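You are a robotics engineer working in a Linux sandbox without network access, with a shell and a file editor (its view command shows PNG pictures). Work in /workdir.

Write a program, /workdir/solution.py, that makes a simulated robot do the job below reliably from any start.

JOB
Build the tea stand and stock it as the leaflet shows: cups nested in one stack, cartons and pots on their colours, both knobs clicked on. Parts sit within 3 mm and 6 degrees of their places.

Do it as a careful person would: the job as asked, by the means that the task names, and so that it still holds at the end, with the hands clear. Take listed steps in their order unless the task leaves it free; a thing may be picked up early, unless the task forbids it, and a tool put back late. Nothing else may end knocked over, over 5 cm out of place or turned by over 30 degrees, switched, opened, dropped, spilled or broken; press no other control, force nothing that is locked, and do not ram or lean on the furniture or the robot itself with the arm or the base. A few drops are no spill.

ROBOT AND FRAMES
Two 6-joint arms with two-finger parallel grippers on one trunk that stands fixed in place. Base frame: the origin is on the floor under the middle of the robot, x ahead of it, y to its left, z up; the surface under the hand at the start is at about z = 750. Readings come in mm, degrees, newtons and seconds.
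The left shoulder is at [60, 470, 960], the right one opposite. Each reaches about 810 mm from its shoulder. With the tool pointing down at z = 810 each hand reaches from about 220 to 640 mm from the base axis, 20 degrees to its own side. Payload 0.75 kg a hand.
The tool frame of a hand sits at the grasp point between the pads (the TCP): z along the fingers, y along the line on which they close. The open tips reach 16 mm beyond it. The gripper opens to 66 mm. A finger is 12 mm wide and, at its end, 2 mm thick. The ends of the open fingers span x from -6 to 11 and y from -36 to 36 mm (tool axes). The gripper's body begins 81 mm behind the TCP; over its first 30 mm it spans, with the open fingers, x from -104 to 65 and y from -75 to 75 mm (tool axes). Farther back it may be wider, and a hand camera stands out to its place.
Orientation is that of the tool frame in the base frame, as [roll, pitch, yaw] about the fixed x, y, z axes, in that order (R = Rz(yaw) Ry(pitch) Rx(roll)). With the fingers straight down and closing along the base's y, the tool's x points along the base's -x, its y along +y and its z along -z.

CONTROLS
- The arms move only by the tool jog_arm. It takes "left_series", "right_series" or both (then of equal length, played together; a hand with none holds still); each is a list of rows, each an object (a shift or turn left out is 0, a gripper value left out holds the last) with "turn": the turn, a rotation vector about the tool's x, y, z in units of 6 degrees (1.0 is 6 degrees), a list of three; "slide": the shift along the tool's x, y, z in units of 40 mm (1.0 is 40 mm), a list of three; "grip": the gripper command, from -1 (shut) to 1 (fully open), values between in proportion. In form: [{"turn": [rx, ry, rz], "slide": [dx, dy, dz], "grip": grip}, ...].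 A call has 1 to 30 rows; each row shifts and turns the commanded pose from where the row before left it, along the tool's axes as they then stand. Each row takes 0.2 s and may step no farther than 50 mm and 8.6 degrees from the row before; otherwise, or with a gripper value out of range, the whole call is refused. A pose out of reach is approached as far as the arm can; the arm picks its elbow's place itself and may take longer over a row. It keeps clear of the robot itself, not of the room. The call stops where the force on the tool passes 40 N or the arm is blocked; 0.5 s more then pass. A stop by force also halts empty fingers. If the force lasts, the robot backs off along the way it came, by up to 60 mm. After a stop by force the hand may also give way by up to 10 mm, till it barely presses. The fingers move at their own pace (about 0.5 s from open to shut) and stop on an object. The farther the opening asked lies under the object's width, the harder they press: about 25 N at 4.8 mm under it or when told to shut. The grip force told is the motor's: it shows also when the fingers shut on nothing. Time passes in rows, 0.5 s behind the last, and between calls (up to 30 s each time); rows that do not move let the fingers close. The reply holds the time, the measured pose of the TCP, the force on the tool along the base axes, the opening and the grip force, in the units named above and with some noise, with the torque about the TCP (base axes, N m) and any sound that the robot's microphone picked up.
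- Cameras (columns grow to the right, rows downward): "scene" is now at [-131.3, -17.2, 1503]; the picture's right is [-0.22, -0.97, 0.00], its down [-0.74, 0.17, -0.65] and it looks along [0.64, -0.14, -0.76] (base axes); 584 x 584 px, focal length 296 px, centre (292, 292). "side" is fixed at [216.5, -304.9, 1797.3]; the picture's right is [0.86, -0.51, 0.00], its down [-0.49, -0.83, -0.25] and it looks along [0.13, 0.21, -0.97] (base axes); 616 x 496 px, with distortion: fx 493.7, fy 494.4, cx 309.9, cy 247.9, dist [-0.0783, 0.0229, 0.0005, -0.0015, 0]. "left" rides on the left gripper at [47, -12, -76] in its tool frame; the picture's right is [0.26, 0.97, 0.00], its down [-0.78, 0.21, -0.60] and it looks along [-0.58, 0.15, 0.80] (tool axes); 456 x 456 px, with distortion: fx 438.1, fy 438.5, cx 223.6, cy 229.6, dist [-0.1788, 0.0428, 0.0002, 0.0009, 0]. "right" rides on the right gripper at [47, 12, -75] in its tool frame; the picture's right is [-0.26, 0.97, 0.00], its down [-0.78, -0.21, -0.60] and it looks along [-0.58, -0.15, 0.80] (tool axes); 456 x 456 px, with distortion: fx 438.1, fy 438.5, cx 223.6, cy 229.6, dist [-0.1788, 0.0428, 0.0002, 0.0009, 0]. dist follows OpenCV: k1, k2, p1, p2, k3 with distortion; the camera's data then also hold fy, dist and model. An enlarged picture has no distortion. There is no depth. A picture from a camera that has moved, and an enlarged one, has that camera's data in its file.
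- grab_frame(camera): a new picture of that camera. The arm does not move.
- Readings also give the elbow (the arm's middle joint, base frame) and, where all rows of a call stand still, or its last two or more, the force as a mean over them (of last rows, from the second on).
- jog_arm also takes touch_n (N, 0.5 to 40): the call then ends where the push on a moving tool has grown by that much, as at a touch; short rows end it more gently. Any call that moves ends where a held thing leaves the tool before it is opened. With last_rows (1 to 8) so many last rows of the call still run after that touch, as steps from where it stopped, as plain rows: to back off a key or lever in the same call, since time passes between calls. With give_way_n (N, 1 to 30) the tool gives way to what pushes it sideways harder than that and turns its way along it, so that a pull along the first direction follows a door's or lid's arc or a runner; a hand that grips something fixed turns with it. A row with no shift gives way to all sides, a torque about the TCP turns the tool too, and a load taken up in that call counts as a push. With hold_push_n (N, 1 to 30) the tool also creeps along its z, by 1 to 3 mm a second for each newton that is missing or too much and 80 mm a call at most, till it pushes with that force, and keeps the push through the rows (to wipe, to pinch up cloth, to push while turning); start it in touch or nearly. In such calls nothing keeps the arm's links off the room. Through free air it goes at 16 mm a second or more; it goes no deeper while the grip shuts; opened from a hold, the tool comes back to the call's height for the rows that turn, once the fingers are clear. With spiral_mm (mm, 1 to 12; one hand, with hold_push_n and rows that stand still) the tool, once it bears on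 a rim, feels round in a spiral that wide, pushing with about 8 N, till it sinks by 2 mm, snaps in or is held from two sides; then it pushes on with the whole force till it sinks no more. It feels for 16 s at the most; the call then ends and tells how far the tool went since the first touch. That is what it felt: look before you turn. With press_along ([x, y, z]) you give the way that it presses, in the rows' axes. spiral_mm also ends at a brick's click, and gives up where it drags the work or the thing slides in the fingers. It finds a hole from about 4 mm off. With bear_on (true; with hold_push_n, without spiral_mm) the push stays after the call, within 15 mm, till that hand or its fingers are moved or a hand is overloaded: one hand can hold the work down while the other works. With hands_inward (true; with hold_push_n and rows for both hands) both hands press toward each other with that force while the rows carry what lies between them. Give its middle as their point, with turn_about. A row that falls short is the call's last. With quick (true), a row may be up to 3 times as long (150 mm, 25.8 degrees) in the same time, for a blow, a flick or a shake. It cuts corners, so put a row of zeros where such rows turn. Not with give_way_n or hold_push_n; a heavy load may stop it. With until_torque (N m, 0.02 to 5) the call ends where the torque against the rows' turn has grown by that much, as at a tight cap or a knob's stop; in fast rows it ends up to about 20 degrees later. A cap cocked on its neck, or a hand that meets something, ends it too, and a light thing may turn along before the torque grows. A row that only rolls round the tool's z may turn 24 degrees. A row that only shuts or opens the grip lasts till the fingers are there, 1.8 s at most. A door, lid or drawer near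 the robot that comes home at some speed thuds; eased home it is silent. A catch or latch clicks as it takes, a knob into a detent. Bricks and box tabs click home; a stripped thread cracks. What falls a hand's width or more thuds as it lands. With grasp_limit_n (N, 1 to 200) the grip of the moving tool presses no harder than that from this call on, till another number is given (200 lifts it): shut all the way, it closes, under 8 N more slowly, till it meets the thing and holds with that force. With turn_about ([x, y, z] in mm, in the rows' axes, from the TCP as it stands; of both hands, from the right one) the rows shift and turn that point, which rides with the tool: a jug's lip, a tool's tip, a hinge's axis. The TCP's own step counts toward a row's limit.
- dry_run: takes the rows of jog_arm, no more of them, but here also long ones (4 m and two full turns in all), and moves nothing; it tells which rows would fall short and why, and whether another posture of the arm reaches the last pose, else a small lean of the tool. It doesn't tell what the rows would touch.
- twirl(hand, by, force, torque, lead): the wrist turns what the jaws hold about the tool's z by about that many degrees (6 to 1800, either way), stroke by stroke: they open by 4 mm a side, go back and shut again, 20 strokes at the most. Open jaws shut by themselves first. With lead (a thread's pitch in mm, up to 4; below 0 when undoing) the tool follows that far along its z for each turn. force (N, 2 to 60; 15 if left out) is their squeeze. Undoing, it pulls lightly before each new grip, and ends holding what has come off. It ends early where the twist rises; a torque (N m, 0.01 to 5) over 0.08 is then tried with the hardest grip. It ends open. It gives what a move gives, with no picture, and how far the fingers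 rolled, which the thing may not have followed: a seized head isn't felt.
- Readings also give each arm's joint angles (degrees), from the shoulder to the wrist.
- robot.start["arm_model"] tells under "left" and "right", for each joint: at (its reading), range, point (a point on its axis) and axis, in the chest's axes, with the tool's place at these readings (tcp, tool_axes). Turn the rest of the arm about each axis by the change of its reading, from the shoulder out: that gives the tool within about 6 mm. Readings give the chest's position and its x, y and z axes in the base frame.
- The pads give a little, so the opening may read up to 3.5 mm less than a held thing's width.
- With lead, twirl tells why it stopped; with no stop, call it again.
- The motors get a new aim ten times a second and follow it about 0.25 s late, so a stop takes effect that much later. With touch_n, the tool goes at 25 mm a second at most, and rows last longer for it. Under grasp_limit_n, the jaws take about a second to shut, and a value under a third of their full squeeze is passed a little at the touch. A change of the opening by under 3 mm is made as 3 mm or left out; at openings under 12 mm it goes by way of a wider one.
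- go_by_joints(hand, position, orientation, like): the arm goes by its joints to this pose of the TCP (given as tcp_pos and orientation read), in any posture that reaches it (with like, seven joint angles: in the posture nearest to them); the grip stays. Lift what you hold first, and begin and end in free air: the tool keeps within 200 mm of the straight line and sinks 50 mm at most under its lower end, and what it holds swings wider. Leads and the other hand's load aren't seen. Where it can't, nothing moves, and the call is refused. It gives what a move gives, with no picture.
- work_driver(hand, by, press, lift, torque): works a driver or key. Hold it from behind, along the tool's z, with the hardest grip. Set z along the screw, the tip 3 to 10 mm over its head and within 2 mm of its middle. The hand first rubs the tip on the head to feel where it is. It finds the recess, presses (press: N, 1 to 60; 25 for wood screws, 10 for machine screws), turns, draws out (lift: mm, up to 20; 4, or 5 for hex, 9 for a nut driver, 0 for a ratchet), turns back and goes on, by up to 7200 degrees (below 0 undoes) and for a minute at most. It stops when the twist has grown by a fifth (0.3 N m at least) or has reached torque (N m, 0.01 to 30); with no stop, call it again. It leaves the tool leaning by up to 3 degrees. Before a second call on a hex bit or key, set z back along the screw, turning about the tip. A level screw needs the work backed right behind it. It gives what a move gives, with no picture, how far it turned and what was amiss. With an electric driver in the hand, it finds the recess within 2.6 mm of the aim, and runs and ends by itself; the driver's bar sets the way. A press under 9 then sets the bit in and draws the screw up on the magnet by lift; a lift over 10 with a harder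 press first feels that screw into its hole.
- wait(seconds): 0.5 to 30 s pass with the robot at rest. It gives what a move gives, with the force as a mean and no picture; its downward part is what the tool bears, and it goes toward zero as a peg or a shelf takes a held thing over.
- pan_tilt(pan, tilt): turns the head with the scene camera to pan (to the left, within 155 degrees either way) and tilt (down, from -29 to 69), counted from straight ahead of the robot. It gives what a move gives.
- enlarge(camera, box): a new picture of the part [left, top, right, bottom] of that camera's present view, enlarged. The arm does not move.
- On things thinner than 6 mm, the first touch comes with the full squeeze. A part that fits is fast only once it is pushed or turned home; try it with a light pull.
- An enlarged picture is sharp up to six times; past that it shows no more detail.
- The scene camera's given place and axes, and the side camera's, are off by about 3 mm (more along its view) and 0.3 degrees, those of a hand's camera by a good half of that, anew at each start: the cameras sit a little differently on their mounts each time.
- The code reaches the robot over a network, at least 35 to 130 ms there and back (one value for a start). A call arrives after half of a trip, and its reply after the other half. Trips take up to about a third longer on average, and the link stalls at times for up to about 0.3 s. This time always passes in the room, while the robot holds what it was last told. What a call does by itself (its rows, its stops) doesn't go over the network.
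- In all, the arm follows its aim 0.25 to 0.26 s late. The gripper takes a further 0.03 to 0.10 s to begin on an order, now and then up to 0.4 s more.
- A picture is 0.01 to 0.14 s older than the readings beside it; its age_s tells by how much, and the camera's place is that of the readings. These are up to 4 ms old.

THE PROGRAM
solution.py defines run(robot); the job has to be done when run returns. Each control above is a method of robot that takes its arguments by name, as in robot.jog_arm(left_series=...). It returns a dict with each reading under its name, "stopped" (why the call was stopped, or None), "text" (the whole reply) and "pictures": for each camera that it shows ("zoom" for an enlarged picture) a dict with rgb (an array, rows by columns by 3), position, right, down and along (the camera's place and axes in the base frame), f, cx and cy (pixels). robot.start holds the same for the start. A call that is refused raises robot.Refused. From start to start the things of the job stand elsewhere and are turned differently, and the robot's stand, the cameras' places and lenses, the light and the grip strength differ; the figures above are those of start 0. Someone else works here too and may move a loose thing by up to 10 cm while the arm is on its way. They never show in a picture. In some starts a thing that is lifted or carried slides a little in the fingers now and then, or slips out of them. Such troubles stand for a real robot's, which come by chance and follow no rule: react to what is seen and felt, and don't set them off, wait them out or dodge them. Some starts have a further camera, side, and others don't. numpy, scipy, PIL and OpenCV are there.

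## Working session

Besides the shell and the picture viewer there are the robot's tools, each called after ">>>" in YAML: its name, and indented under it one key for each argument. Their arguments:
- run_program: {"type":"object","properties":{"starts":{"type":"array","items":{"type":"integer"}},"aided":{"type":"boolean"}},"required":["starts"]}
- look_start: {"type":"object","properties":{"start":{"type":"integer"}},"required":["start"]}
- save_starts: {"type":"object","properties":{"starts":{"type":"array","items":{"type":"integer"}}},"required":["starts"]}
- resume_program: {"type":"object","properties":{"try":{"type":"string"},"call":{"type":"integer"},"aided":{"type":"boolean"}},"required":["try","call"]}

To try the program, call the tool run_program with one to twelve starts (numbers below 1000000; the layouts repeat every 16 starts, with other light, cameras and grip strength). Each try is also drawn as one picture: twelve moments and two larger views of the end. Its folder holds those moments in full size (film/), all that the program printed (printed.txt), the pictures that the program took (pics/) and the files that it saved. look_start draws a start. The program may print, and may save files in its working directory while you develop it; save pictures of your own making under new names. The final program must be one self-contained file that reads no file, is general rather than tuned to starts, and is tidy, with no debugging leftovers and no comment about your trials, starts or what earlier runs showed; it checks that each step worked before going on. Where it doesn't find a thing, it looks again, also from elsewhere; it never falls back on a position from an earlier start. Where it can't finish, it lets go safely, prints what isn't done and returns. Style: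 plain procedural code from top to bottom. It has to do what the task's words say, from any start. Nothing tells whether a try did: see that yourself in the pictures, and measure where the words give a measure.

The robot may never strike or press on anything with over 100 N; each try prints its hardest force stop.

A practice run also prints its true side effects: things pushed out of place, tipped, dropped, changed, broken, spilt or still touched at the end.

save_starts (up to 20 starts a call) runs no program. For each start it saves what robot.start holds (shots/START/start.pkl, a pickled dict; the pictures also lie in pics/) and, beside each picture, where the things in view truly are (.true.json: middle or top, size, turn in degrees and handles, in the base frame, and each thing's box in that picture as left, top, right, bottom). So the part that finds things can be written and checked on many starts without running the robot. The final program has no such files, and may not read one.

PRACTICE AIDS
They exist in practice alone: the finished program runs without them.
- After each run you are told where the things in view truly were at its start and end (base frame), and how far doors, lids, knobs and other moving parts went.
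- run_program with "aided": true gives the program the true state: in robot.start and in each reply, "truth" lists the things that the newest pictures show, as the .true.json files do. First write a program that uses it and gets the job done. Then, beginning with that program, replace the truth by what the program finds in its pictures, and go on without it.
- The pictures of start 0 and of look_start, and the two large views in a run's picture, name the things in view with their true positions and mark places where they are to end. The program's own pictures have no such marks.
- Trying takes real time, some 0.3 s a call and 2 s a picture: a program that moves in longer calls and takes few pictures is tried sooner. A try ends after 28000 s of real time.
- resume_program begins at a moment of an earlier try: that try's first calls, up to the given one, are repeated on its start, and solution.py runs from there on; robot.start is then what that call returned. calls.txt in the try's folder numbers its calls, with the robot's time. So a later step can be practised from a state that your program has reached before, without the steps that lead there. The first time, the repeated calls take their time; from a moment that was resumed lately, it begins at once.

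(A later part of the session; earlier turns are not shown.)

View /workdir/runs/041_start45/film.png

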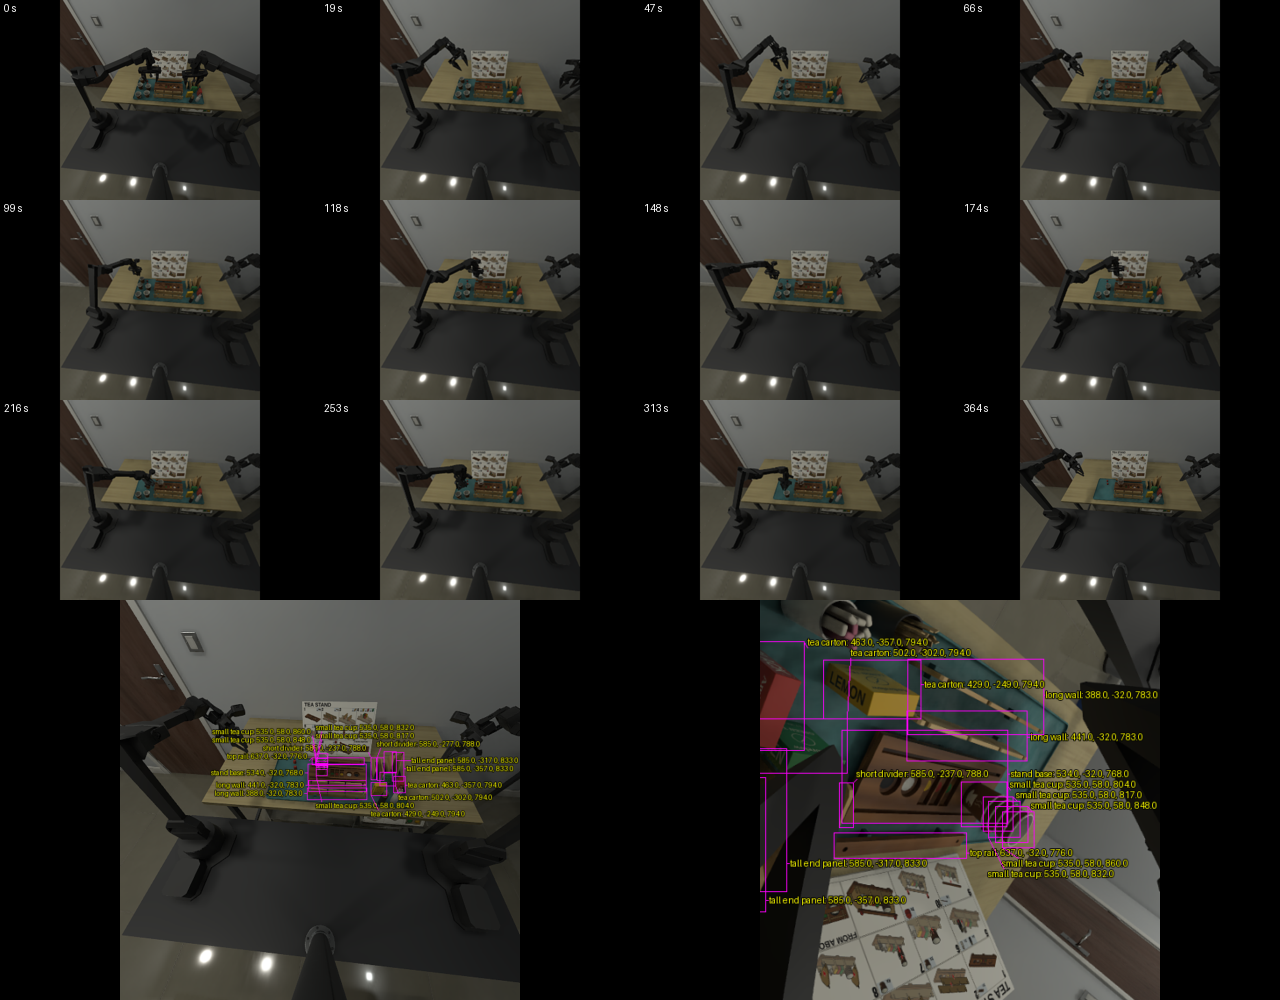

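```bash
cd /workdir; . tmp/fn.sh; for a in "212 222" "272 282" "331 341"; do show 041_start45 $a 165; echo; done;  show 041_start36 352 364 165; grep -h 'grasp off' runs/041_start*/log.txt | sed 's/.*grasp off//' | tr -d '[]' | awk '{print $3}' | sort -n | tr '\n' ' '
```

```text
[212] l 1 d [-0.2 -0. -3.7] mv [0. 0.1 -4. ] off [3.4 0.4 6.4] w 1.4 g 32.2 s 4.7 F [2 -2 3] [0.08 0.3 12.35 0.23 -0.99 -0.01]
[213] l 1 d [-0.2 -0.1 -2. ] mv [0. -0.1 -2.1] off [3.6 0.5 6.3] w 1.4 g 32.0 s 4.6 F [3 -2 2] [0.14 0.27 10.25 0.24 -0.99 0.01]
[214] l 1 d [-0.2 -0. -2. ] mv [-0.3 0.3 -2.1] off [3.5 0.8 6.2] w 1.4 g 31.7 s 4.5 F [2 -2 3] [-0.3 0.31 8.15 0.24 -0.99 0.03]
[214] lower 8.0 True [-0.3 0.31 8.15 0.24 -0.99 0.03]
[215] l 1 d [-0.1 -0. -4.1] mv [0.2 -0.6 -3.8] off [3.8 0.2 6.5] w 1.4 g 32.2 s 4.8 F [1 0 4] [0.31 0.1 4.37 0.25 -1. -0.04]
[216] l 1 d [-0.1 -0. -2.5] mv [-0.3 -0. -1.1] off [3.5 0.2 7.9] w 1.4 g 31.7 s 6.2 F [-9 10 2] [-0.23 -0.24 3.22 0.18 -0.78 0.1 ]
[217] l 1 d [-0.1 0. -2.5] mv [0.2 -1. -0.6] off [3.7 -0.8 9.8] w 1.4 g 32.0 s 8.1 F [3 -4 10] [0.97 -0.94 2.61 0.06 -1.08 -0. ]
[217] lower -1.0 False [0.97 -0.94 2.61 0.06 -1.08 -0. ]
[217] ENTER (0, 0) [0.97 -0.94 2.61 0.06 -1.08 -0. ]
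[218] l 1 d [0.2 -0. 6.7] mv [0. -0.1 -0.1] off [3.5 -0.9 3. ] w 1.4 g 32.6 s 1.3 F [2 -2 3] [1.16 -1.01 2.53 0.06 -1.09 -0.2 ]
[221] look 30 s0.95 r0.94 l0.94 corr 0.4 slip [-0.7 0. -0.2 0.1 1. 0. ] 0.90[2, 24, 28] at [0.21 -1.04 2.59 0.1 -0.14 -0.17] 
[221] SEAT True
[221] release [0.22 0.1 2.59 0.1 -0.14 -0.17]

[272] l 1 d [0.2 0.6 -1.2] mv [-0.2 -0.2 -1.8] off [3. 0.2 5.8] w 1.7 g 32.3 s 4.3 F [2 -2 3] [0.79 0.92 7.23 0.37 0.14 0.1 ]
[273] l 1 d [0.3 0.6 0.1] mv [0.3 0.7 -1.4] off [2.9 0.2 4.2] w 1.7 g 32.0 s 2.8 F [3 -4 4] [0.18 0.3 5.8 0.29 0.35 -0.13]
[273] lower 8.0 True [0.18 0.3 5.8 0.29 0.35 -0.13]
[274] l 1 d [-0. -0. -3.1] mv [0. -0.2 -0.8] off [3. -0. 6.5] w 1.7 g 32.1 s 5.1 F [1 -1 4] [0.13 0.47 5. 0.29 0.45 -0.22]
[275] l 1 d [-0. -0. -2.7] mv [-0.1 0.2 -0.4] off [2.9 0.2 8.8] w 1.7 g 32.3 s 7.4 F [2 -1 5] [0.17 0.14 4.54 0.2 0.45 -0.18]
[276] l 1 d [-0.1 -0. -2.5] mv [0.5 -0.1 -0.2] off [3.5 0.1 11.1] w 1.7 g 31.9 s 9.7 F [0 2 7] [-0.45 0.44 4.39 0.28 0.55 -0.11]
[277] l 1 d [-0.1 -0. -2.5] mv [0.2 -0.3 -0.1] off [3.7 -0.2 13.5] w 1.7 g 32.2 s 12.1 F [-2 1 8] [-0.57 0.89 4.35 0.38 0.55 -0.15]
[277] lower -1.0 False [-0.57 0.89 4.35 0.38 0.55 -0.15]
[277] ENTER (0, 0) [-0.57 0.89 4.35 0.38 0.55 -0.15]
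[278] l 1 d [0.2 -0. 5.8] mv [-0.3 0.3 -0.4] off [3.3 0.1 7.3] w 1.7 g 31.9 s 5.9 F [-4 5 3] [-0.36 0.3 3.83 0.19 0.55 -0.07]
[281] look 36 s0.96 r0.90 l0.97 corr 0.3 slip [0.7 -0.1 -0.1 -0.1 -0.6 -0. ] 0.79[6, 22, 48] at [0.36 -0. 3.95 0.06 -0. -0.14] 
[281] SEAT True
[281] release [0.1 0.27 3.95 0.06 -0. -0.14]

[331] l 1 d [0.6 0.4 -5.3] mv [0.4 0.2 -8.9] off [3.2 1.3 3.4] w 1.7 g 31.3 s 2.1 F [5 -3 1] [-0.4 0.5 10.86 -0.47 0.23 -0.24]
[332] l 1 d [0.2 0.1 -2. ] mv [-0.1 0.5 -3.6] off [2.8 1.7 1.8] w 1.7 g 31.4 s 0.5 F [6 -4 2] [0.23 0.51 7.27 -0.56 0.22 -0.06]
[332] lower 8.0 True [0.23 0.51 7.27 -0.56 0.22 -0.06]
[333] l 1 d [-0.5 0.3 -5.6] mv [-0.4 -0. -1.9] off [2.9 1.4 5.5] w 1.7 g 32.0 s 4.2 F [-7 6 2] [0.33 1. 5.3 -0.47 0.11 -0.08]
[334] l 1 d [-0.1 0. -2.8] mv [0.3 -0.2 -0.2] off [3.3 1.2 8.1] w 1.7 g 32.2 s 6.8 F [-2 2 5] [0.06 0.58 5.16 -0.56 0.21 -0.04]
[335] l 1 d [-0.1 0. -2.8] mv [0.7 -0.3 -0.1] off [4.1 0.8 10.8] w 1.7 g 32.2 s 9.5 F [-2 3 7] [-0.21 -0.22 5.1 -0.65 0.22 -0. ]
[336] l 1 d [-0.1 0. -2.7] mv [0.9 -0.1 -0. ] off [5. 0.7 13.5] w 1.7 g 32.3 s 12.2 F [1 1 10] [-0.35 -1.35 5.19 -0.83 0.33 0.07]
[336] lower -1.0 False [-0.35 -1.35 5.19 -0.83 0.33 0.07]
[336] ENTER (0, 0) [-0.35 -1.35 5.19 -0.83 0.33 0.07]
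[337] l 1 d [0.3 -0.1 7. ] mv [-1.1 0.4 -0.2] off [3.7 1.2 6.3] w 1.7 g 31.7 s 5.0 F [-7 7 3] [0.1 -0.03 4.89 -0.65 0.22 0. ]
[340] look 42 s0.95 r0.94 l0.81 corr 0.2 slip [1.5 0.1 -0.3 0.1 -1.5 0.1] 0.99[7, 35, 38] at [1.7 0.35 4.36 -0.4 -1.38 0.07] 
[340] SEAT True
[340] release [2.5 -0.64 4.36 -0.4 -1.38 0.07]

[352] l 1 d [1.3 -0.6 -0. ] mv [1.9 -1.7 0.7] off [0.6 0.4 -0.5] w 1.3 g 24.0 s 5.3 F [0 0 1] [0.48 -1.7 6.77 -1.07 -0.89 0.07]
[353] l 1 d [-0.9 1.3 0.2] mv [-0.9 0.8 -0.7] off [0.5 -0. -1.3] w 1.3 g 23.7 s 4.5 F [-4 4 0] [-0.47 -0.37 5.94 -0.77 -0.7 0.02]
[353] lower 8.0 True [-0.47 -0.37 5.94 -0.77 -0.7 0.02]
[354] l 1 d [-0. -0. -3.1] mv [0.6 -0.6 -0.3] off [1.1 -0.6 1.5] w 1.3 g 24.1 s 7.3 F [4 -3 3] [0.2 -1.31 5.71 -0.97 -0.89 -0. ]
[355] l 1 d [-0.1 0.1 -3. ] mv [0. 0. -2.6] off [1.2 -0.7 1.9] w 1.3 g 23.9 s 7.7 F [5 -4 4] [0.34 -1.39 3.15 -1.07 -0.99 0.01]
[356] l 1 d [-0.1 0.1 -2.5] mv [0.1 -0.1 -0.2] off [1.4 -0.9 4.2] w 1.3 g 23.8 s 10.0 F [3 -2 5] [0.41 -1.51 2.95 -1.07 -0.99 0.01]
[357] l 1 d [-0.1 0.2 -2.5] mv [0. 0.2 -2. ] off [1.5 -0.9 4.6] w 1.4 g 23.9 s 10.4 F [5 -5 6] [0.55 -1.29 0.94 -1.07 -1.1 -0.08]
[358] l 1 d [-0.1 0.1 -1.9] mv [0. 0.1 -1. ] off [1.6 -0.8 5.6] w 1.4 g 24.3 s 11.3 F [4 -2 6] [0.71 -1.17 -0.08 -1.07 -1.2 -0.06]
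[359] l 1 d [-0.1 0.1 -1.3] mv [-0.1 0.3 -1.2] off [1.6 -0.6 5.6] w 1.4 g 24.2 s 11.4 F [5 -3 6] [0.65 -0.85 -1.28 -1.08 -1.2 -0.15]
[359] lower -1.0 True [0.65 -0.85 -1.28 -1.08 -1.2 -0.15]
[359] ENTER (0, 0) [0.65 -0.85 -1.28 -1.08 -1.2 -0.15]
[360] l 1 d [0.1 0. 3.9] mv [-1.3 1.1 -0.7] off [0.3 0.5 1. ] w 1.4 g 24.1 s 6.8 F [-7 6 1] [-0.54 1. -2.17 -0.67 -1.01 -0.09]
[363] look 42 s0.97 r0.92 l0.99 corr 0.3 slip [-1.2 0.4 -0.1 0.3 1.2 -0.1] 0.90[31, 36, 32] at [-2.02 1.35 -2.14 -0.26 0.29 -0.16] 
[363] SEAT True
[363] release [0.11 0.06 -2.14 -0.26 0.29 -0.16]
-4.7 -3.3 -2.6 -2.5 -2.4 -2.2 -2.2 -2.1 -1.9 -1.9 -1.7 -1.6 -1.5 -1.3 -1.3 -1.2 -1.2 -1.1 -1.1 -1. -1. -1. -1. -0.9 -0.9 -0.9 -0.9 -0.8 -0.7 -0.6 -0.6 -0.5 -0.5 -0.5 -0.4 -0.4 -0.3 -0.3 -0.3 -0.3 -0.3 -0.1 -0.1 -0.1 -0.1 0. 0.1 0.1 0.1 0.1 0.3 0.3 0.3 0.3 0.4 0.4 0.4 0.4 0.4 0.5 0.7 
```

```bash
cd /workdir; grep -c SLIDE runs/038_start*/log.txt runs/041_start*/log.txt | sed 's#runs/##;s#/log.txt##' | tr '\n' ' '; echo; grep -i 'SOUND' runs/03[4-8]_start*/log.txt runs/041_start*/log.txt | grep -v snap | sed 's#runs/##;s#/log.txt##' | cut -c1-150; echo; grep -E 'SLIDE' runs/038_start*/log.txt runs/041_start*/log.txt | sed -e 's#runs/##;s#/log.txt##' -e 's/ t[0-9]* c[0-9]*\]/]/' -e 's/  */ /g' | sed -E 's/look [0-9]+ .* SLIDE/SLIDE/; s/ at .*//' | head -70
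```

```text
038_start33:12 038_start34:5 038_start35:12 038_start36:9 038_start37:5 038_start38:9 038_start41:10 038_start42:0 038_start43:23 038_start44:8 038_start45:8 038_start47:10 041_start32:0 041_start33:0 041_start34:0 041_start36:0 041_start37:1 041_start38:0 041_start42:0 041_start43:0 041_start44:0 041_start45:0 041_start46:0 041_start47:0 
034_start0:[968 t975 c62] SOUND ['heard: thud'] []
034_start0:[991 t1020 c68] SOUND ['heard: thud'] []
035_start0:[1900 t1898 c347] SOUND ['heard: pop'] []
035_start0:[1908 t1905 c347] SOUND ['heard: pop'] []
035_start0:[2102 t2101 c420] SOUND ['heard: pop'] []
035_start0:[2491 t2520 c598] SOUND ['heard: pop'] []
035_start0:[2523 t2547 c607] SOUND ['heard: pop'] []
035_start0:[2975 t2983 c764] SOUND ['heard: pop'] []
035_start0:[3007 t3007 c769] SOUND ['heard: pop'] []
035_start0:[3038 t3033 c777] SOUND ['heard: pop'] []
035_start0:[3069 t3061 c786] SOUND ['heard: pop'] []
035_start0:[3103 t3090 c794] SOUND ['heard: pop'] []
035_start0:[3136 t3118 c802] SOUND ['heard: pop'] []
035_start0:[3169 t3147 c811] SOUND ['heard: pop'] []
035_start0:[3259 t3223 c828] SOUND ['heard: pop'] []
036_start26:[1400 t1353 c300] SOUND ['heard: thud, thud'] []
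036_start26:[1461 t1465 c334] SOUND ['heard: thud, thud'] []
038_start33:[1775 t1838 c437] SOUND ['heard: crack'] []
038_start34:[973 t964 c195] SOUND ['heard: thud'] []
038_start38:[1626 t1600 c373] SOUND ['heard: crack'] []
038_start41:[1225 t1296 c265] SOUND ['heard: thud'] []
038_start41:[1232 t1308 c267] SOUND ['heard: thud'] []
038_start41:[1302 t1406 c297] SOUND ['heard: thud'] []
038_start43:[1468 t1533 c356] SOUND ['heard: crack'] []
038_start45:[1350 t1406 c306] SOUND ['heard: crack'] []
038_start47:[1935 t1953 c366] SOUND ['heard: thud'] []

038_start33:[960] SLIDE [ 3.6 0.4 0.5 0.4 -2. 0.3] 0.87[48, 74, 80]
038_start33:[1026] SLIDE [ 1.7 -1.1 -10.8 -0.6 -1.7 -0.2] 0.50[26, 40, 0]
038_start33:[1078] SLIDE [-6.6 -1. -1.7 -0.6 2.4 -0.3] 0.17[5, 18, 0]
038_start33:[1222] SLIDE [ 1.6 1.8 1.8 1.5 -1.3 0.6] 0.61[40, 64, 41]
038_start33:[1283] SLIDE [ 2.2 3. 1.7 2.2 -1.8 0.9] 0.72[49, 68, 75]
038_start33:[1407] SLIDE [ 3. -0.2 0.3 -0.3 -0.4 0.1] 0.40[13, 48, 0]
038_start33:[1476] SLIDE [ 2.4 -2.4 -0.6 -2. -1.2 -0.7] 0.67[16, 62, 51]
038_start33:[1501] SLIDE [-4.4 0.7 0.7 0.2 2.2 0. ] 0.60[1, 22, 52]
038_start33:[1524] SLIDE [-2.8 0.9 0.6 0.6 0.9 0.4] 0.37[10, 20, 0]
038_start33:[1543] SLIDE [-3.4 -0.4 -0.8 -0.3 0.8 0.2] 0.45[16, 25, 0]
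038_start33:[1686] SLIDE [-3.8 1.5 -1. 1. 2.1 0.6] 0.16[11, 0, 0]
038_start33:[1689] SLIDE [-3.3 1.3 -0.4 0.8 0.4 0.5] 0.20[14, 0, 0]
038_start34:[415] SLIDE [-3.4 -4. 2.8 -1.9 1.8 -0.8] 0.42[16, 44, 38]
038_start34:[851] SLIDE [ 1.3 2. 1.5 1.5 -0.8 0.8] 0.84[42, 86, 69]
038_start34:[921] SLIDE [ 3.7 -0.7 1.8 -0.5 -3.2 -0.1] 0.93[20, 106, 125]
038_start34:[946] SLIDE [-2.7 0.3 0.4 0. 1.5 -0. ] 0.90[12, 19, 69]
038_start34:[1020] SLIDE [ 2.9 -1.6 0.8 -0.8 -0.9 -0.4] 0.69[41, 56, 43]
038_start35:[567] SLIDE [-0.1 2.7 0.2 2.3 0.1 -0.2] 0.81[20, 46, 127]
038_start35:[976] SLIDE [ 3.2 0.7 -0. 0.4 -2. 0.1] 0.85[36, 94, 96]
038_start35:[1042] SLIDE [ 6.2 -0. -4.7 -0. -0.7 0. ] 0.20[0, 14, 14]
038_start35:[1042] SLIDE [-2.2 1.2 -6.9 0.5 0.9 -0.6] 0.55[0, 59, 63]
038_start35:[1094] SLIDE [-3.5 -0.5 -3.4 -0.3 1.3 -0.1] 0.14[4, 13, 14]
038_start35:[1097] SLIDE [-3.8 -0.6 -0.5 -0.4 2.1 -0.1] 0.16[5, 14, 0]
038_start35:[1097] SLIDE [-3.9 0.5 -1.3 0.4 1.8 0.1] 0.11[4, 10, 0]
038_start35:[1314] SLIDE [-3. 1.6 2. 1.1 1. 0.4] 0.12[12, 12, 9]
038_start35:[1317] SLIDE [-2.2 1.9 1.6 1.3 0. 0.4] 0.18[13, 16, 0]
038_start35:[1498] SLIDE [-2.9 -0.9 0. -0.4 1.3 0. ] 0.73[67, 21, 33]
038_start35:[1536] SLIDE [ 0.4 0.3 -3.7 0. 0.4 -0.1] 0.95[40, 80, 64]
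038_start35:[1642] SLIDE [-2.7 0.3 -0.8 0.2 1.5 -0.2] 0.89[45, 72, 63]
038_start36:[940] SLIDE [ 7.1 0.5 2.5 0.1 -5.1 0. ] 0.88[46, 71, 115]
038_start36:[1009] SLIDE [-5.4 2.9 -5.3 1.9 1.8 0.5] 0.42[18, 9, 68]
038_start36:[1148] SLIDE [ 2.4 2.2 1.9 1.8 -1.8 0.5] 0.79[52, 54, 96]
038_start36:[1233] SLIDE [ 7.2 1.5 -2. 1.1 -3.9 0.3] 0.27[8, 24, 26]
038_start36:[1254] SLIDE [-2.7 0.2 0.2 0. 1.8 0. ] 0.24[8, 12, 12]
038_start36:[1287] SLIDE [-2.5 0.1 -0.2 -0. 3.1 -0.3] 0.86[14, 28, 78]
038_start36:[1310] SLIDE [-3.5 -0. 1.8 -0.2 3.2 -0.1] 0.51[14, 8, 52]
038_start36:[1350] SLIDE [-2.9 -0.2 0.7 -0.2 3.9 -0.1] 0.78[15, 27, 70]
038_start36:[1419] SLIDE [-3.4 0.3 1.2 0.3 1.8 0.2] 0.88[14, 26, 95]
038_start37:[76] SLIDE [-0.1 0.9 1.7 8.1 0.2 -0.2] 0.90[232, 74, 98]
038_start37:[827] SLIDE [ 2.4 0.2 1. 0.2 -2. 0.2] 0.87[15, 83, 72]
038_start37:[894] SLIDE [ 4.7 -0.3 2.5 0.1 -2.7 0.1] 0.60[21, 76, 43]
038_start37:[1346] SLIDE [-2.8 -0.2 -0.6 -0. 1.4 -0.1] 0.85[71, 88, 56]
038_start37:[1457] SLIDE [ 1.4 0.1 2.2 0.1 -0.3 0. ] 0.72[0, 0, 36]
038_start38:[1090] SLIDE [ 6.2 -2. -5.9 -1.2 -3.9 -0.4] 0.16[9, 12, 0]
038_start38:[1093] SLIDE [-2.6 -0.7 -1.7 -0.5 0.1 -0.1] 0.15[8, 12, 0]
038_start38:[1198] SLIDE [ 2.7 0.2 0.6 0.1 -1.6 0.1] 0.81[41, 74, 98]
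038_start38:[1352] SLIDE [-3.9 0.8 3.2 0.6 2.1 0.2] 0.13[12, 3, 17]
038_start38:[1355] SLIDE [-3. 2. 1.3 1.2 2.1 0.3] 0.20[16, 8, 0]
038_start38:[1368] SLIDE [-3.7 0.2 0.6 0. 3.1 0. ] 0.24[9, 21, 33]
038_start38:[1573] SLIDE [-11.8 -0.7 1.6 -0.4 6.7 -0.2] 0.15[0, 15, 0]
038_start38:[1573] SLIDE [ 1.6 1.8 -3.4 1.4 1.2 0.7] 0.40[0, 45, 0]
038_start38:[1629] SLIDE [ 0.1 1. -9.1 0.3 -0.3 0.1] 0.54[32, 63, 48]
038_start41:[862] SLIDE [-5.5 0.1 -2.4 -0. 1.3 0. ] 0.08[5, 12, 4]
038_start41:[865] SLIDE [ 5.6 -0.8 -4.5 -0.5 -3.4 -0.1] 0.15[5, 16, 0]
038_start41:[865] SLIDE [ 8.4 0.3 0.6 0.3 -3.4 0. ] 0.24[7, 32, 0]
038_start41:[905] SLIDE [-3.5 -0.7 0.1 -0.5 2.8 -0.2] 0.11[5, 11, 0]
038_start41:[908] SLIDE [-2.1 -0. -2. 0.1 0.6 0. ] 0.07[5, 6, 0]
038_start41:[908] SLIDE [-5.4 -1.9 -2.5 -1.2 1.5 -0.3] 0.25[17, 24, 0]
038_start41:[1181] SLIDE [ 2.4 1.9 1. 1. -1. 0.3] 0.69[42, 65, 94]
038_start41:[1273] SLIDE [ 8.8 -1.6 -2.4 -1.2 -3. 0.3] 0.14[4, 15, 17]
038_start41:[1273] SLIDE [ 1.4 0.8 -3.7 0.6 -2.3 -0.2] 0.35[13, 18, 54]
038_start41:[1354] SLIDE [-1.4 0.5 -6.3 -0. 1. -0. ] 0.67[33, 61, 54]
038_start43:[73] SLIDE [ 0.1 -0.8 1.4 -7.3 -0. 0.1] 0.99[216, 131, 76]
038_start43:[898] SLIDE [-3.3 0.1 -5.4 0.3 4.4 -0. ] 0.22[11, 27, 21]
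038_start43:[901] SLIDE [ 0. -0.1 -7.6 0.3 0.2 -0. ] 0.29[5, 44, 0]
038_start43:[947] SLIDE [ 0.4 -0.2 -2.6 -0.2 -1.3 0. ] 0.39[31, 54, 23]
038_start43:[1071] SLIDE [ 1.7 -0.2 4.8 -0.3 1.2 0.1] 0.15[10, 14, 0]
038_start43:[1113] SLIDE [ 2.3 -0.1 -1.1 -0. -1.5 0. ] 0.08[7, 6, 6]
038_start43:[1113] SLIDE [ 1.9 0.9 -3.3 0.1 -1.7 -0.2] 0.47[21, 17, 80]
038_start43:[1163] SLIDE [ 5.8 0. -3.9 0.1 -2.1 0. ] 0.18[2, 12, 27]
```

```bash
cd /workdir; for r in runs/038_start*; do echo "== $r"; grep -E 'PICK.*False|SEAT False|MOVED|SETBACK|TRAVEL|SEARCH missing \[.+\]' $r/log.txt | sed -e 's/ t[0-9]* c[0-9]*\]/]/' -e 's/  */ /g' | grep -v 'PICK cup' | tr '\n' ';' | cut -c1-700; echo; done; for r in runs/041_start*; do grep -E 'PICK.*False|SEAT False|MOVED|SETBACK|TRAVEL|SEARCH missing \[.+\]' $r/log.txt | sed -e 's/ t[0-9]* c[0-9]*\]/]/' -e 's/  */ /g' -e "s#^#$r #"| head -2; done
```

```text
== runs/038_start33
[1032] SEAT False;[1035] SETBACK;[1085] SEAT False;[1088] SETBACK;[1397] SEAT False;[1540] SEAT False;[1616] SEAT False;[1689] SETBACK;

== runs/038_start34
[799] MOVED ['cup 3'];[992] SEARCH missing ['cup 1'];[1108] SEARCH missing ['cup 1'];[1137] SEARCH missing ['cup 1'];[1166] SEARCH missing ['cup 1'];[1194] SEARCH missing ['cup 1'];

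== runs/038_start35
[1049] SEAT False;[1052] SETBACK;[1097] SETBACK;[1317] SETBACK;

== runs/038_start36
[1015] SEAT False;[1018] SETBACK;[1122] SEARCH missing ['cup 1'];[1206] SEARCH missing ['cup 1'];[1374] SEAT False;

== runs/038_start37

== runs/038_start38
[886] SEAT False;[1098] SEAT False;[1098] SETBACK;[1368] SEAT False;[1368] SETBACK;[1579] SEAT False;[1582] SETBACK;

== runs/038_start41
[865] SETBACK;[908] SETBACK;[1248] SEARCH missing ['cup 3'];[1279] SEAT False;[1282] SETBACK;[1324] SEARCH missing ['cup 3'];[1410] SEARCH missing ['cup 3', 'cup 4'];[1437] SEARCH missing ['cup 3', 'cup 4'];[1463] SEARCH missing ['cup 3', 'cup 4'];

== runs/038_start42
[202] PICK far wall False 4.9;[205] SETBACK;[241] PICK far wall False 23.9;[249] PICK far wall False 23.9;[278] SEARCH missing ['far wall'];[530] SEAT False;

== runs/038_start43
[905] SEAT False;[905] SETBACK;[1071] SETBACK;[1120] SEAT False;[1123] SETBACK;[1166] SETBACK;[1285] SEAT False;[1285] SETBACK;[1325] SETBACK;[1373] SETBACK;[1428] SEAT False;[1428] SETBACK;[1478] SEAT False;[1481] SETBACK;[1576] SETBACK;

== runs/038_start44
[839] SETBACK;[886] SETBACK;[995] SEAT False;[995] SETBACK;[1093] SETBACK;

== runs/038_start45
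[894] SETBACK;[1215] SEAT False;[1218] SETBACK;

== runs/038_start47
[1030] SEAT False;[1030] SETBACK;[1190] SETBACK;[1235] SEAT False;[1238] SETBACK;[1874] PICK knob 2 False 29.8;[1901] PICK knob 2 False 29.4;[1931] PICK knob 2 False 15.0;[1938] SEAT False;[1968] SEARCH missing ['knob 2'];[1991] SEARCH missing ['knob 2'];[2015] SEARCH missing ['knob 2'];[2038] SEARCH missing ['knob 2'];

runs/041_start32 [121] PICK cup 2 False 18.4
runs/041_start44 [145] PICK cup 2 False 17.6
runs/041_start44 [172] PICK cup 2 False 17.6
runs/041_start46 [122] PICK cup 4 False 18.3
runs/041_start47 [56] PICK cup 5 False 19.8
```

```bash
cd /workdir; ls -t tmp/*.py | head -12; cat tmp/over.py; grep -l "s%03d" tmp/*.py; . tmp/fn.sh; brief 038_start42 165 280 200
```

```text
tmp/p4.py
tmp/p3.py
tmp/sl.py
tmp/p2.py
tmp/t_park.py
tmp/sl5.py
tmp/sl4.py
tmp/sl3.py
tmp/sl2.py
tmp/p1.py
tmp/over.py
tmp/mount.py
import re,glob,sys,numpy as np,collections
S=collections.defaultdict(list)
for pre in sys.argv[1:]:
 for f in glob.glob('runs/%s*/log.txt'%pre):
  for l in open(f):
    m=re.search(r'lower (-?[\d.]+) True \[(.*)\]',l)
    if m:
        h=float(m.group(1)); v=np.array(m.group(2).split(),float)
        k={50.5:'gate+2.5',10.5:'gate+2.5',24.5:'gate+2.5',14.5:'gate+2.5',26.0:'gate2+2.5',57.0:'gate+9',17.0:'gate+9',31.0:'gate+9',21.0:'gate+9/-2.5',32.5:'gate2+9',45.5:'gate-2.5',5.5:'gate-2.5'}.get(h,'other')
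        S[k].append((v[2]-h,np.hypot(v[0],v[1])))
for k,v in S.items():
    v=np.array(v); print('%-12s'%k,len(v),'z pct',np.percentile(v[:,0],[0,2,10,50,90]).round(1),'lat',np.percentile(v[:,1],[50,90,98,100]).round(1))
[165] lower 3.5 False [0.39 0.15 7.59 -0.52 0.01 -0.03]
[166] RUB True [-2.45 -1.76 3.8 -0.91 0.73 -0.07]
[168] lower -1.0 True [-2.82 -1. -1.58 -0.48 0.6 -0.12]
[168] ENTER (0, 0) [-2.82 -1. -1.58 -0.48 0.6 -0.12]
[171] look 26 s0.49 l0.00 r0.00 corr 0.0 slip [-0.6 0.1 -0.4 -0. 0.9 0.1] 0.82[94, 0, 0] at [-3.59 -0.37 -1.99 -0.47 1.5 -0.23] POOR [('base', (0.25), 759)]
[171] SEAT True
[171] release [-3.59 -0.37 -1.99 -0.47 1.5 -0.23]
[177] look 27 s0.42 l0.00 r0.00 corr 0.0 POOR [('base', (0.25), 749), ('far wall', (0.14), 134)]
[177] look 28 s0.51 l0.39 r0.50 corr 0.2 POOR [('base', (0.23), 1760)]
[177] AFTER True [-3.58 -1.13 -17.69 -3.96 0.1 -0.09]
[177] CARRY True
[177] SITS far wall False [-3.58 -1.13 -17.69 -3.96 0.1 -0.09]
[177] PLAN wall far wall right cost 0.9 at [-22. 0. 42.] w6 along [0.06 0.5 -0.86]
[183] look 29 s0.51 l0.37 r0.50 corr 0.4 POOR [('base', (0.23), 1785)]
[191] look 30 s0.51 l0.37 r0.49 corr 0.6 POOR [('base', (0.23), 1767)]
[197] grasp off [0.1 0.7 0.2] w 4.9
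[202] look 31 s0.00 l0.00 r0.00 corr 0.0 slip [0. 0. 0. 0. 0. 0.] 0.00[0, 0, 0] at 
[202] look 32 s0.00 l0.00 r0.00 corr 0.0 slip [0. 0. 0. 0. 0. 0.] 0.00[0, 0, 0] at 
[202] look 33 s0.00 l0.00 r0.00 corr 0.0 slip [0. 0. 0. 0. 0. 0.] 0.00[0, 0, 0] at 
[202] PICK far wall False 4.9
[205] look 34 s0.00 l0.00 r0.00 corr 0.0 slip [0. 0. 0. 0. 0. 0.] 0.00[0, 0, 0] at 
[205] look 35 s0.00 l0.00 r0.00 corr 0.0 slip [0. 0. 0. 0. 0. 0.] 0.00[0, 0, 0] at 
[205] look 36 s0.00 l0.00 r0.00 corr 0.0 slip [0. 0. 0. 0. 0. 0.] 0.00[0, 0, 0] at 
[205] SETBACK
[214] release 
[220] look 37 s0.43 l0.00 r0.42 corr 0.3 base [0.8 -3.8 -0. 0. 0. -0.2] POOR [('base', (0.25), 1116), ('far wall', (0.32), 238)]
[220] look 38 s0.51 l0.00 r0.00 corr 0.0 base [0.9 -3.8 -0. 0. 0. -0.2] POOR [('base', (0.24), 746)]
[220] AFTER True [-1.1 7.44 -5.31 -0.82 2.48 -2.5 ]
[220] CARRY True
[220] SITS far wall False [-1.1 7.44 -5.31 -0.82 2.48 -2.5 ]
[220] PLAN wall far wall right cost 0.5 at [22. 0. 42.] w6 along [0.04 0.46 -0.89]
[226] look 39 s0.51 l0.00 r0.00 corr 0.0 POOR [('base', (0.25), 747)]
[235] look 40 s0.50 l0.00 r0.00 corr 0.0 POOR [('base', (0.25), 748)]
[241] PICK far wall False 23.9
[241] CARRY False
[241] PLAN wall far wall right cost 1.9 at [-22. 0. 42.] w6 along [0.04 0.46 -0.89]
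[247] look 41 s0.41 l0.00 r0.00 corr 0.0 POOR [('base', (0.24), 748), ('far wall', (0.14), 198)]
[249] PICK far wall False 23.9
[249] CARRY False
[253] look 42 r0.60 corr 0.4 POOR [('base', (0.18), 304)]
[255] look 43 l0.49 corr 0.2 POOR [('base', (0.2), 469)]
[258] look 44 l0.49 corr 0.3 POOR [('base', (0.28), 647)]
[261] look 45 l0.00 corr 0.0 
[265] look 46 l0.57 corr 0.2 POOR [('base', (0.24), 300)]
[268] look 47 r0.44 corr 0.3 POOR [('base', (0.16), 518)]
[270] look 48 r0.57 corr 0.2 POOR [('base', (0.29), 636)]
[272] look 49 r0.53 corr 0.1 POOR [('base', (0.05), 400)]
[275] look 50 r0.60 corr 0.4 POOR [('base', (0.18), 304)]
[278] look 51 s0.68 s0.48 s0.77 POOR [('base', (0.23), 1336)]
[278] SEARCH missing ['far wall']
[278] PLAN wall near wall right cost 0.6 at [0. 0. 42.] w6 along [0.01 0.5 -0.87]
```

```bash
cd /workdir; . tmp/fn.sh; brief 038_start42 90 165 200 | grep -E 'look|PLAN|PICK|CARRY'; grep -l "pickle.load" tmp/*.py | xargs grep -l "runs" | xargs ls -t | head -5; ls runs/038_start42/pics | head -5; ls runs/038_start42/pics | wc -l; grep -n -E "enlarge|grab_frame" runs/038_start42/calls.txt | head -3
```

```text
[91] look 18 s0.94 l0.97 r0.91 corr 0.3 
[91] CARRY True
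[92] PLAN wall far wall right cost 0.7 at [-22. 0. 42.] w6 along [0.01 0.5 -0.87]
[99] look 19 s0.95 l0.94 r0.90 corr 0.9 
[108] look 20 s0.95 l0.94 r0.94 corr 0.1 
[119] look 21 s0.54 l0.40 r0.00 corr 0.1 slip [0.5 -0.5 -0. -0.6 -0.2 -0.2] 0.79[185, 78, 0] at POOR [('base', (0.09), 1124)]
[119] PICK far wall True 5.3
[125] look 22 s0.39 l0.00 r0.00 corr 0.2 slip [-0.2 -0.3 -0.2 -0.3 0. -0.3] 0.91[186, 0, 0] at [3.07 -0.99 39.7 -0.29 -0.13 -0.35] POOR [('base', (0.14), 1017)]
[133] look 23 s0.45 l0.00 r0.00 corr 0.2 slip [0.2 0. -0.4 -0.1 -0. -0. ] 0.84[163, 0, 0] at [-1.57 2.26 14.91 0.46 0.13 0.02] POOR [('base', (0.19), 850)]
[150] look 24 s0.48 l0.36 r0.42 corr 0.2 slip [0. -0.1 0. -0. -0.1 0.1] 0.84[82, 73, 50] at [2.09 2.71 7.91 -0.27 -0.08 0.24] base [3. 3.2 0.1 -0. 0. -0.2] POOR [('base', (0.24), 1705)]
[154] look 25 s0.46 l0.36 r0.41 corr 0.2 slip [-0.1 -0.2 -0. -0.2 -0. -0.1] 0.81[124, 79, 44] at [2.08 3.23 15.03 -0.18 0. 1.06] POOR [('base', (0.23), 1813)]
tmp/sl3.py
tmp/mount.py
tmp/t_k.py
tmp/t_creep2.py
tmp/t_creep.py
000_left.json
000_left.png
000_right.json
000_right.png
000_scene.json
356
3:3 12.0 s grab_frame
4:4 12.1 s enlarge
5:5 12.2 s enlarge
```

```bash
cd /workdir; cat tmp/mount.py | head -30; tail -n +12 dev.py | cut -c1-260; ls runs/038_start42/pics | sed -n '8,30p' | tr '\n' ' '
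```

```text
import sys,pickle,glob,numpy as np
exec(open('/workdir/src/00_head.py').read()+open('/workdir/src/10_geometry.py').read())
np.set_printoptions(precision=1,suppress=True,linewidth=200)
def st(f):
    return pickle.load(open(f,'rb'))
for run in sys.argv[2:]:
    print(run); last={}
    fs=sorted(glob.glob('/workdir/runs/%s/s[0-9]*.pkl'%run)); prev=None
    for f in fs[:int(sys.argv[1])] if int(sys.argv[1]) else fs[-1:]:
        S,F,A,T,calls,cams=st(f)
        for h,a in A.items():
            d=difference(np.eye(4),inverse(a['mount'])@a['camera']['T']); d[:3]=a['mount'][:3,:3]@d[:3]
            if h not in last or norm(d-last[h])>0.6:
                s=a['camera']['slot']; print('  ',f[-8:-4],calls,prev,h,d,'sd',np.sqrt(np.diag(S['covariance'])[s]).round(2),'op',a['opening'],'flange',a['flange']['total']); last[h]=d
        prev=cams
                cv2.circle(im,tuple(np.round((p*s-.5)*16).astype(int).tolist()),18,(0,255,0) if ok else (255,0,255),-1,cv2.LINE_AA,4)
    return im
def sheet(ims,f,cols=3):
    h=max(i.shape[0] for i in ims);w=max(i.shape[1] for i in ims)
    W=np.zeros((h*((len(ims)+cols-1)//cols),w*cols,3),np.uint8)
    for k,i in enumerate(ims): W[k//cols*h:k//cols*h+i.shape[0],k%cols*w:k%cols*w+i.shape[1]]=i
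    Image.fromarray(W).save(f)
def edge_report(G,shp,minn=6,thr=0.12):
    "per-edge triangulated offsets in the shape's frame"
    acc={}
    for g in G:
        if g['thing']['shape'] is not shp: continue
        _,J=locate(g,[g['thing']]); Jn=np.einsum('ni,nij->nj',g['across'],J)[:,:3]
        for j,p,e,m,ok in zip(Jn,g['points'],g['edges'],g['miss'],g['good']):
            acc.setdefault(e if e<500 else (500,int(p[2]//12)),[]).append((j,p,m,ok))
    for e,l in sorted(acc.items(),key=lambda a:str(a[0])):
        if len(l)<minn: continue
        J=np.array([a[0] for a in l]);p=np.array([a[1] for a in l]);m=np.array([a[2] for a in l]);ok=np.mean([a[3] for a in l])
        if isinstance(e,tuple):
            r=unit(p*[1,1,0]); print('  sil z',e[1]*12+6,len(l),'dr',np.median(m/(J*r).sum(1)).round(2)); continue
        allp=shp['points'][shp['edges']==e]; t=shp['tangents'][shp['edges']==e]; c=allp.mean(0)
        ring=abs(t.mean(0)).max()<.5
        A=np.c_[(J*unit((p-c)*[1,1,0])).sum(1),J[:,2],J[:,0],J[:,1]] if ring else J
        x=np.zeros(A.shape[1])
        for _ in range(8):
            w=1/(1+((m-A@x)/.6)**2)**2; H=(A.T*w)@A+np.eye(len(x))*(np.array([1,1,8,8]) if ring else 1.5); x=np.linalg.solve(H,A.T@(w*m))
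        if abs(x).max()>thr: print('  ring' if ring else '  line',c.round(1),norm(allp[0]-c).round(1) if ring else t[0].round(1),len(l),round(ok,2),x)
def plot(series,f,w=1300,h=150):
    "series: list of (title, x, [y...])"
    ims=[]
    for title,x,ys in series:
        im=np.full((h,w,3),255,np.uint8); x=np.array(x,float); lo=min(np.min(y) for y in ys); hi=max(np.max(y) for y in ys)+1e-9
        for y,c in zip(ys,[(0,0,0),(220,0,0),(0,140,0),(0,0,220),(200,120,0),(160,0,160)]):
            p=np.c_[10+(x-x.min())/(np.ptp(x)+1e-9)*(w-20),h-6-(np.array(y)-lo)/(hi-lo)*(h-24)]
            cv2.polylines(im,[np.round(p*16).astype(np.int32)],False,c,1,cv2.LINE_AA,4)
        cv2.putText(im,'%s  y %.2f..%.2f  x %.0f..%.0f'%(title,lo,hi,x.min(),x.max()),(4,13),0,.45,(0,0,0),1,cv2.LINE_AA); im[-1]=128; ims.append(im)
    Image.fromarray(np.vstack(ims)).save(f)
def load_state(f):
    S,F,A,T,*rest=pickle.load(open(f,'rb'))
    STATE.clear(); STATE.update(S); FRAMES[:]=F; ARMS.clear(); ARMS.update(A); THINGS.clear(); THINGS.update(T)
    STATE['covariance']=STATE['covariance'].astype(float)+1e-6*np.eye(len(STATE['covariance']))
    for th in THINGS.values(): th['shape']=dict(SHAPES[th['kind']],stretch=th['shape'].get('stretch',np.ones(3))); th['play']=EDGE_PLAY.get(th['kind'],.1)
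    for a in ARMS.values():
        for b,s in zip(bodies_of(a),FINGER_SHAPES+[palm_shape(a['side']),UPPER_ARM,FOREARM]): b['shape']=s
    return rest
000_side.png 005_scene.json 005_scene.png 006_zoom.json 006_zoom.png 007_zoom.json 007_zoom.png 008_zoom.json 008_zoom.png 012_left.json 012_left.png 014_left.json 014_left.png 019_left.json 019_left.png 023_right.json 023_right.png 025_right.json 025_right.png 029_right.json 029_right.png 031_left.json 031_left.png 
```

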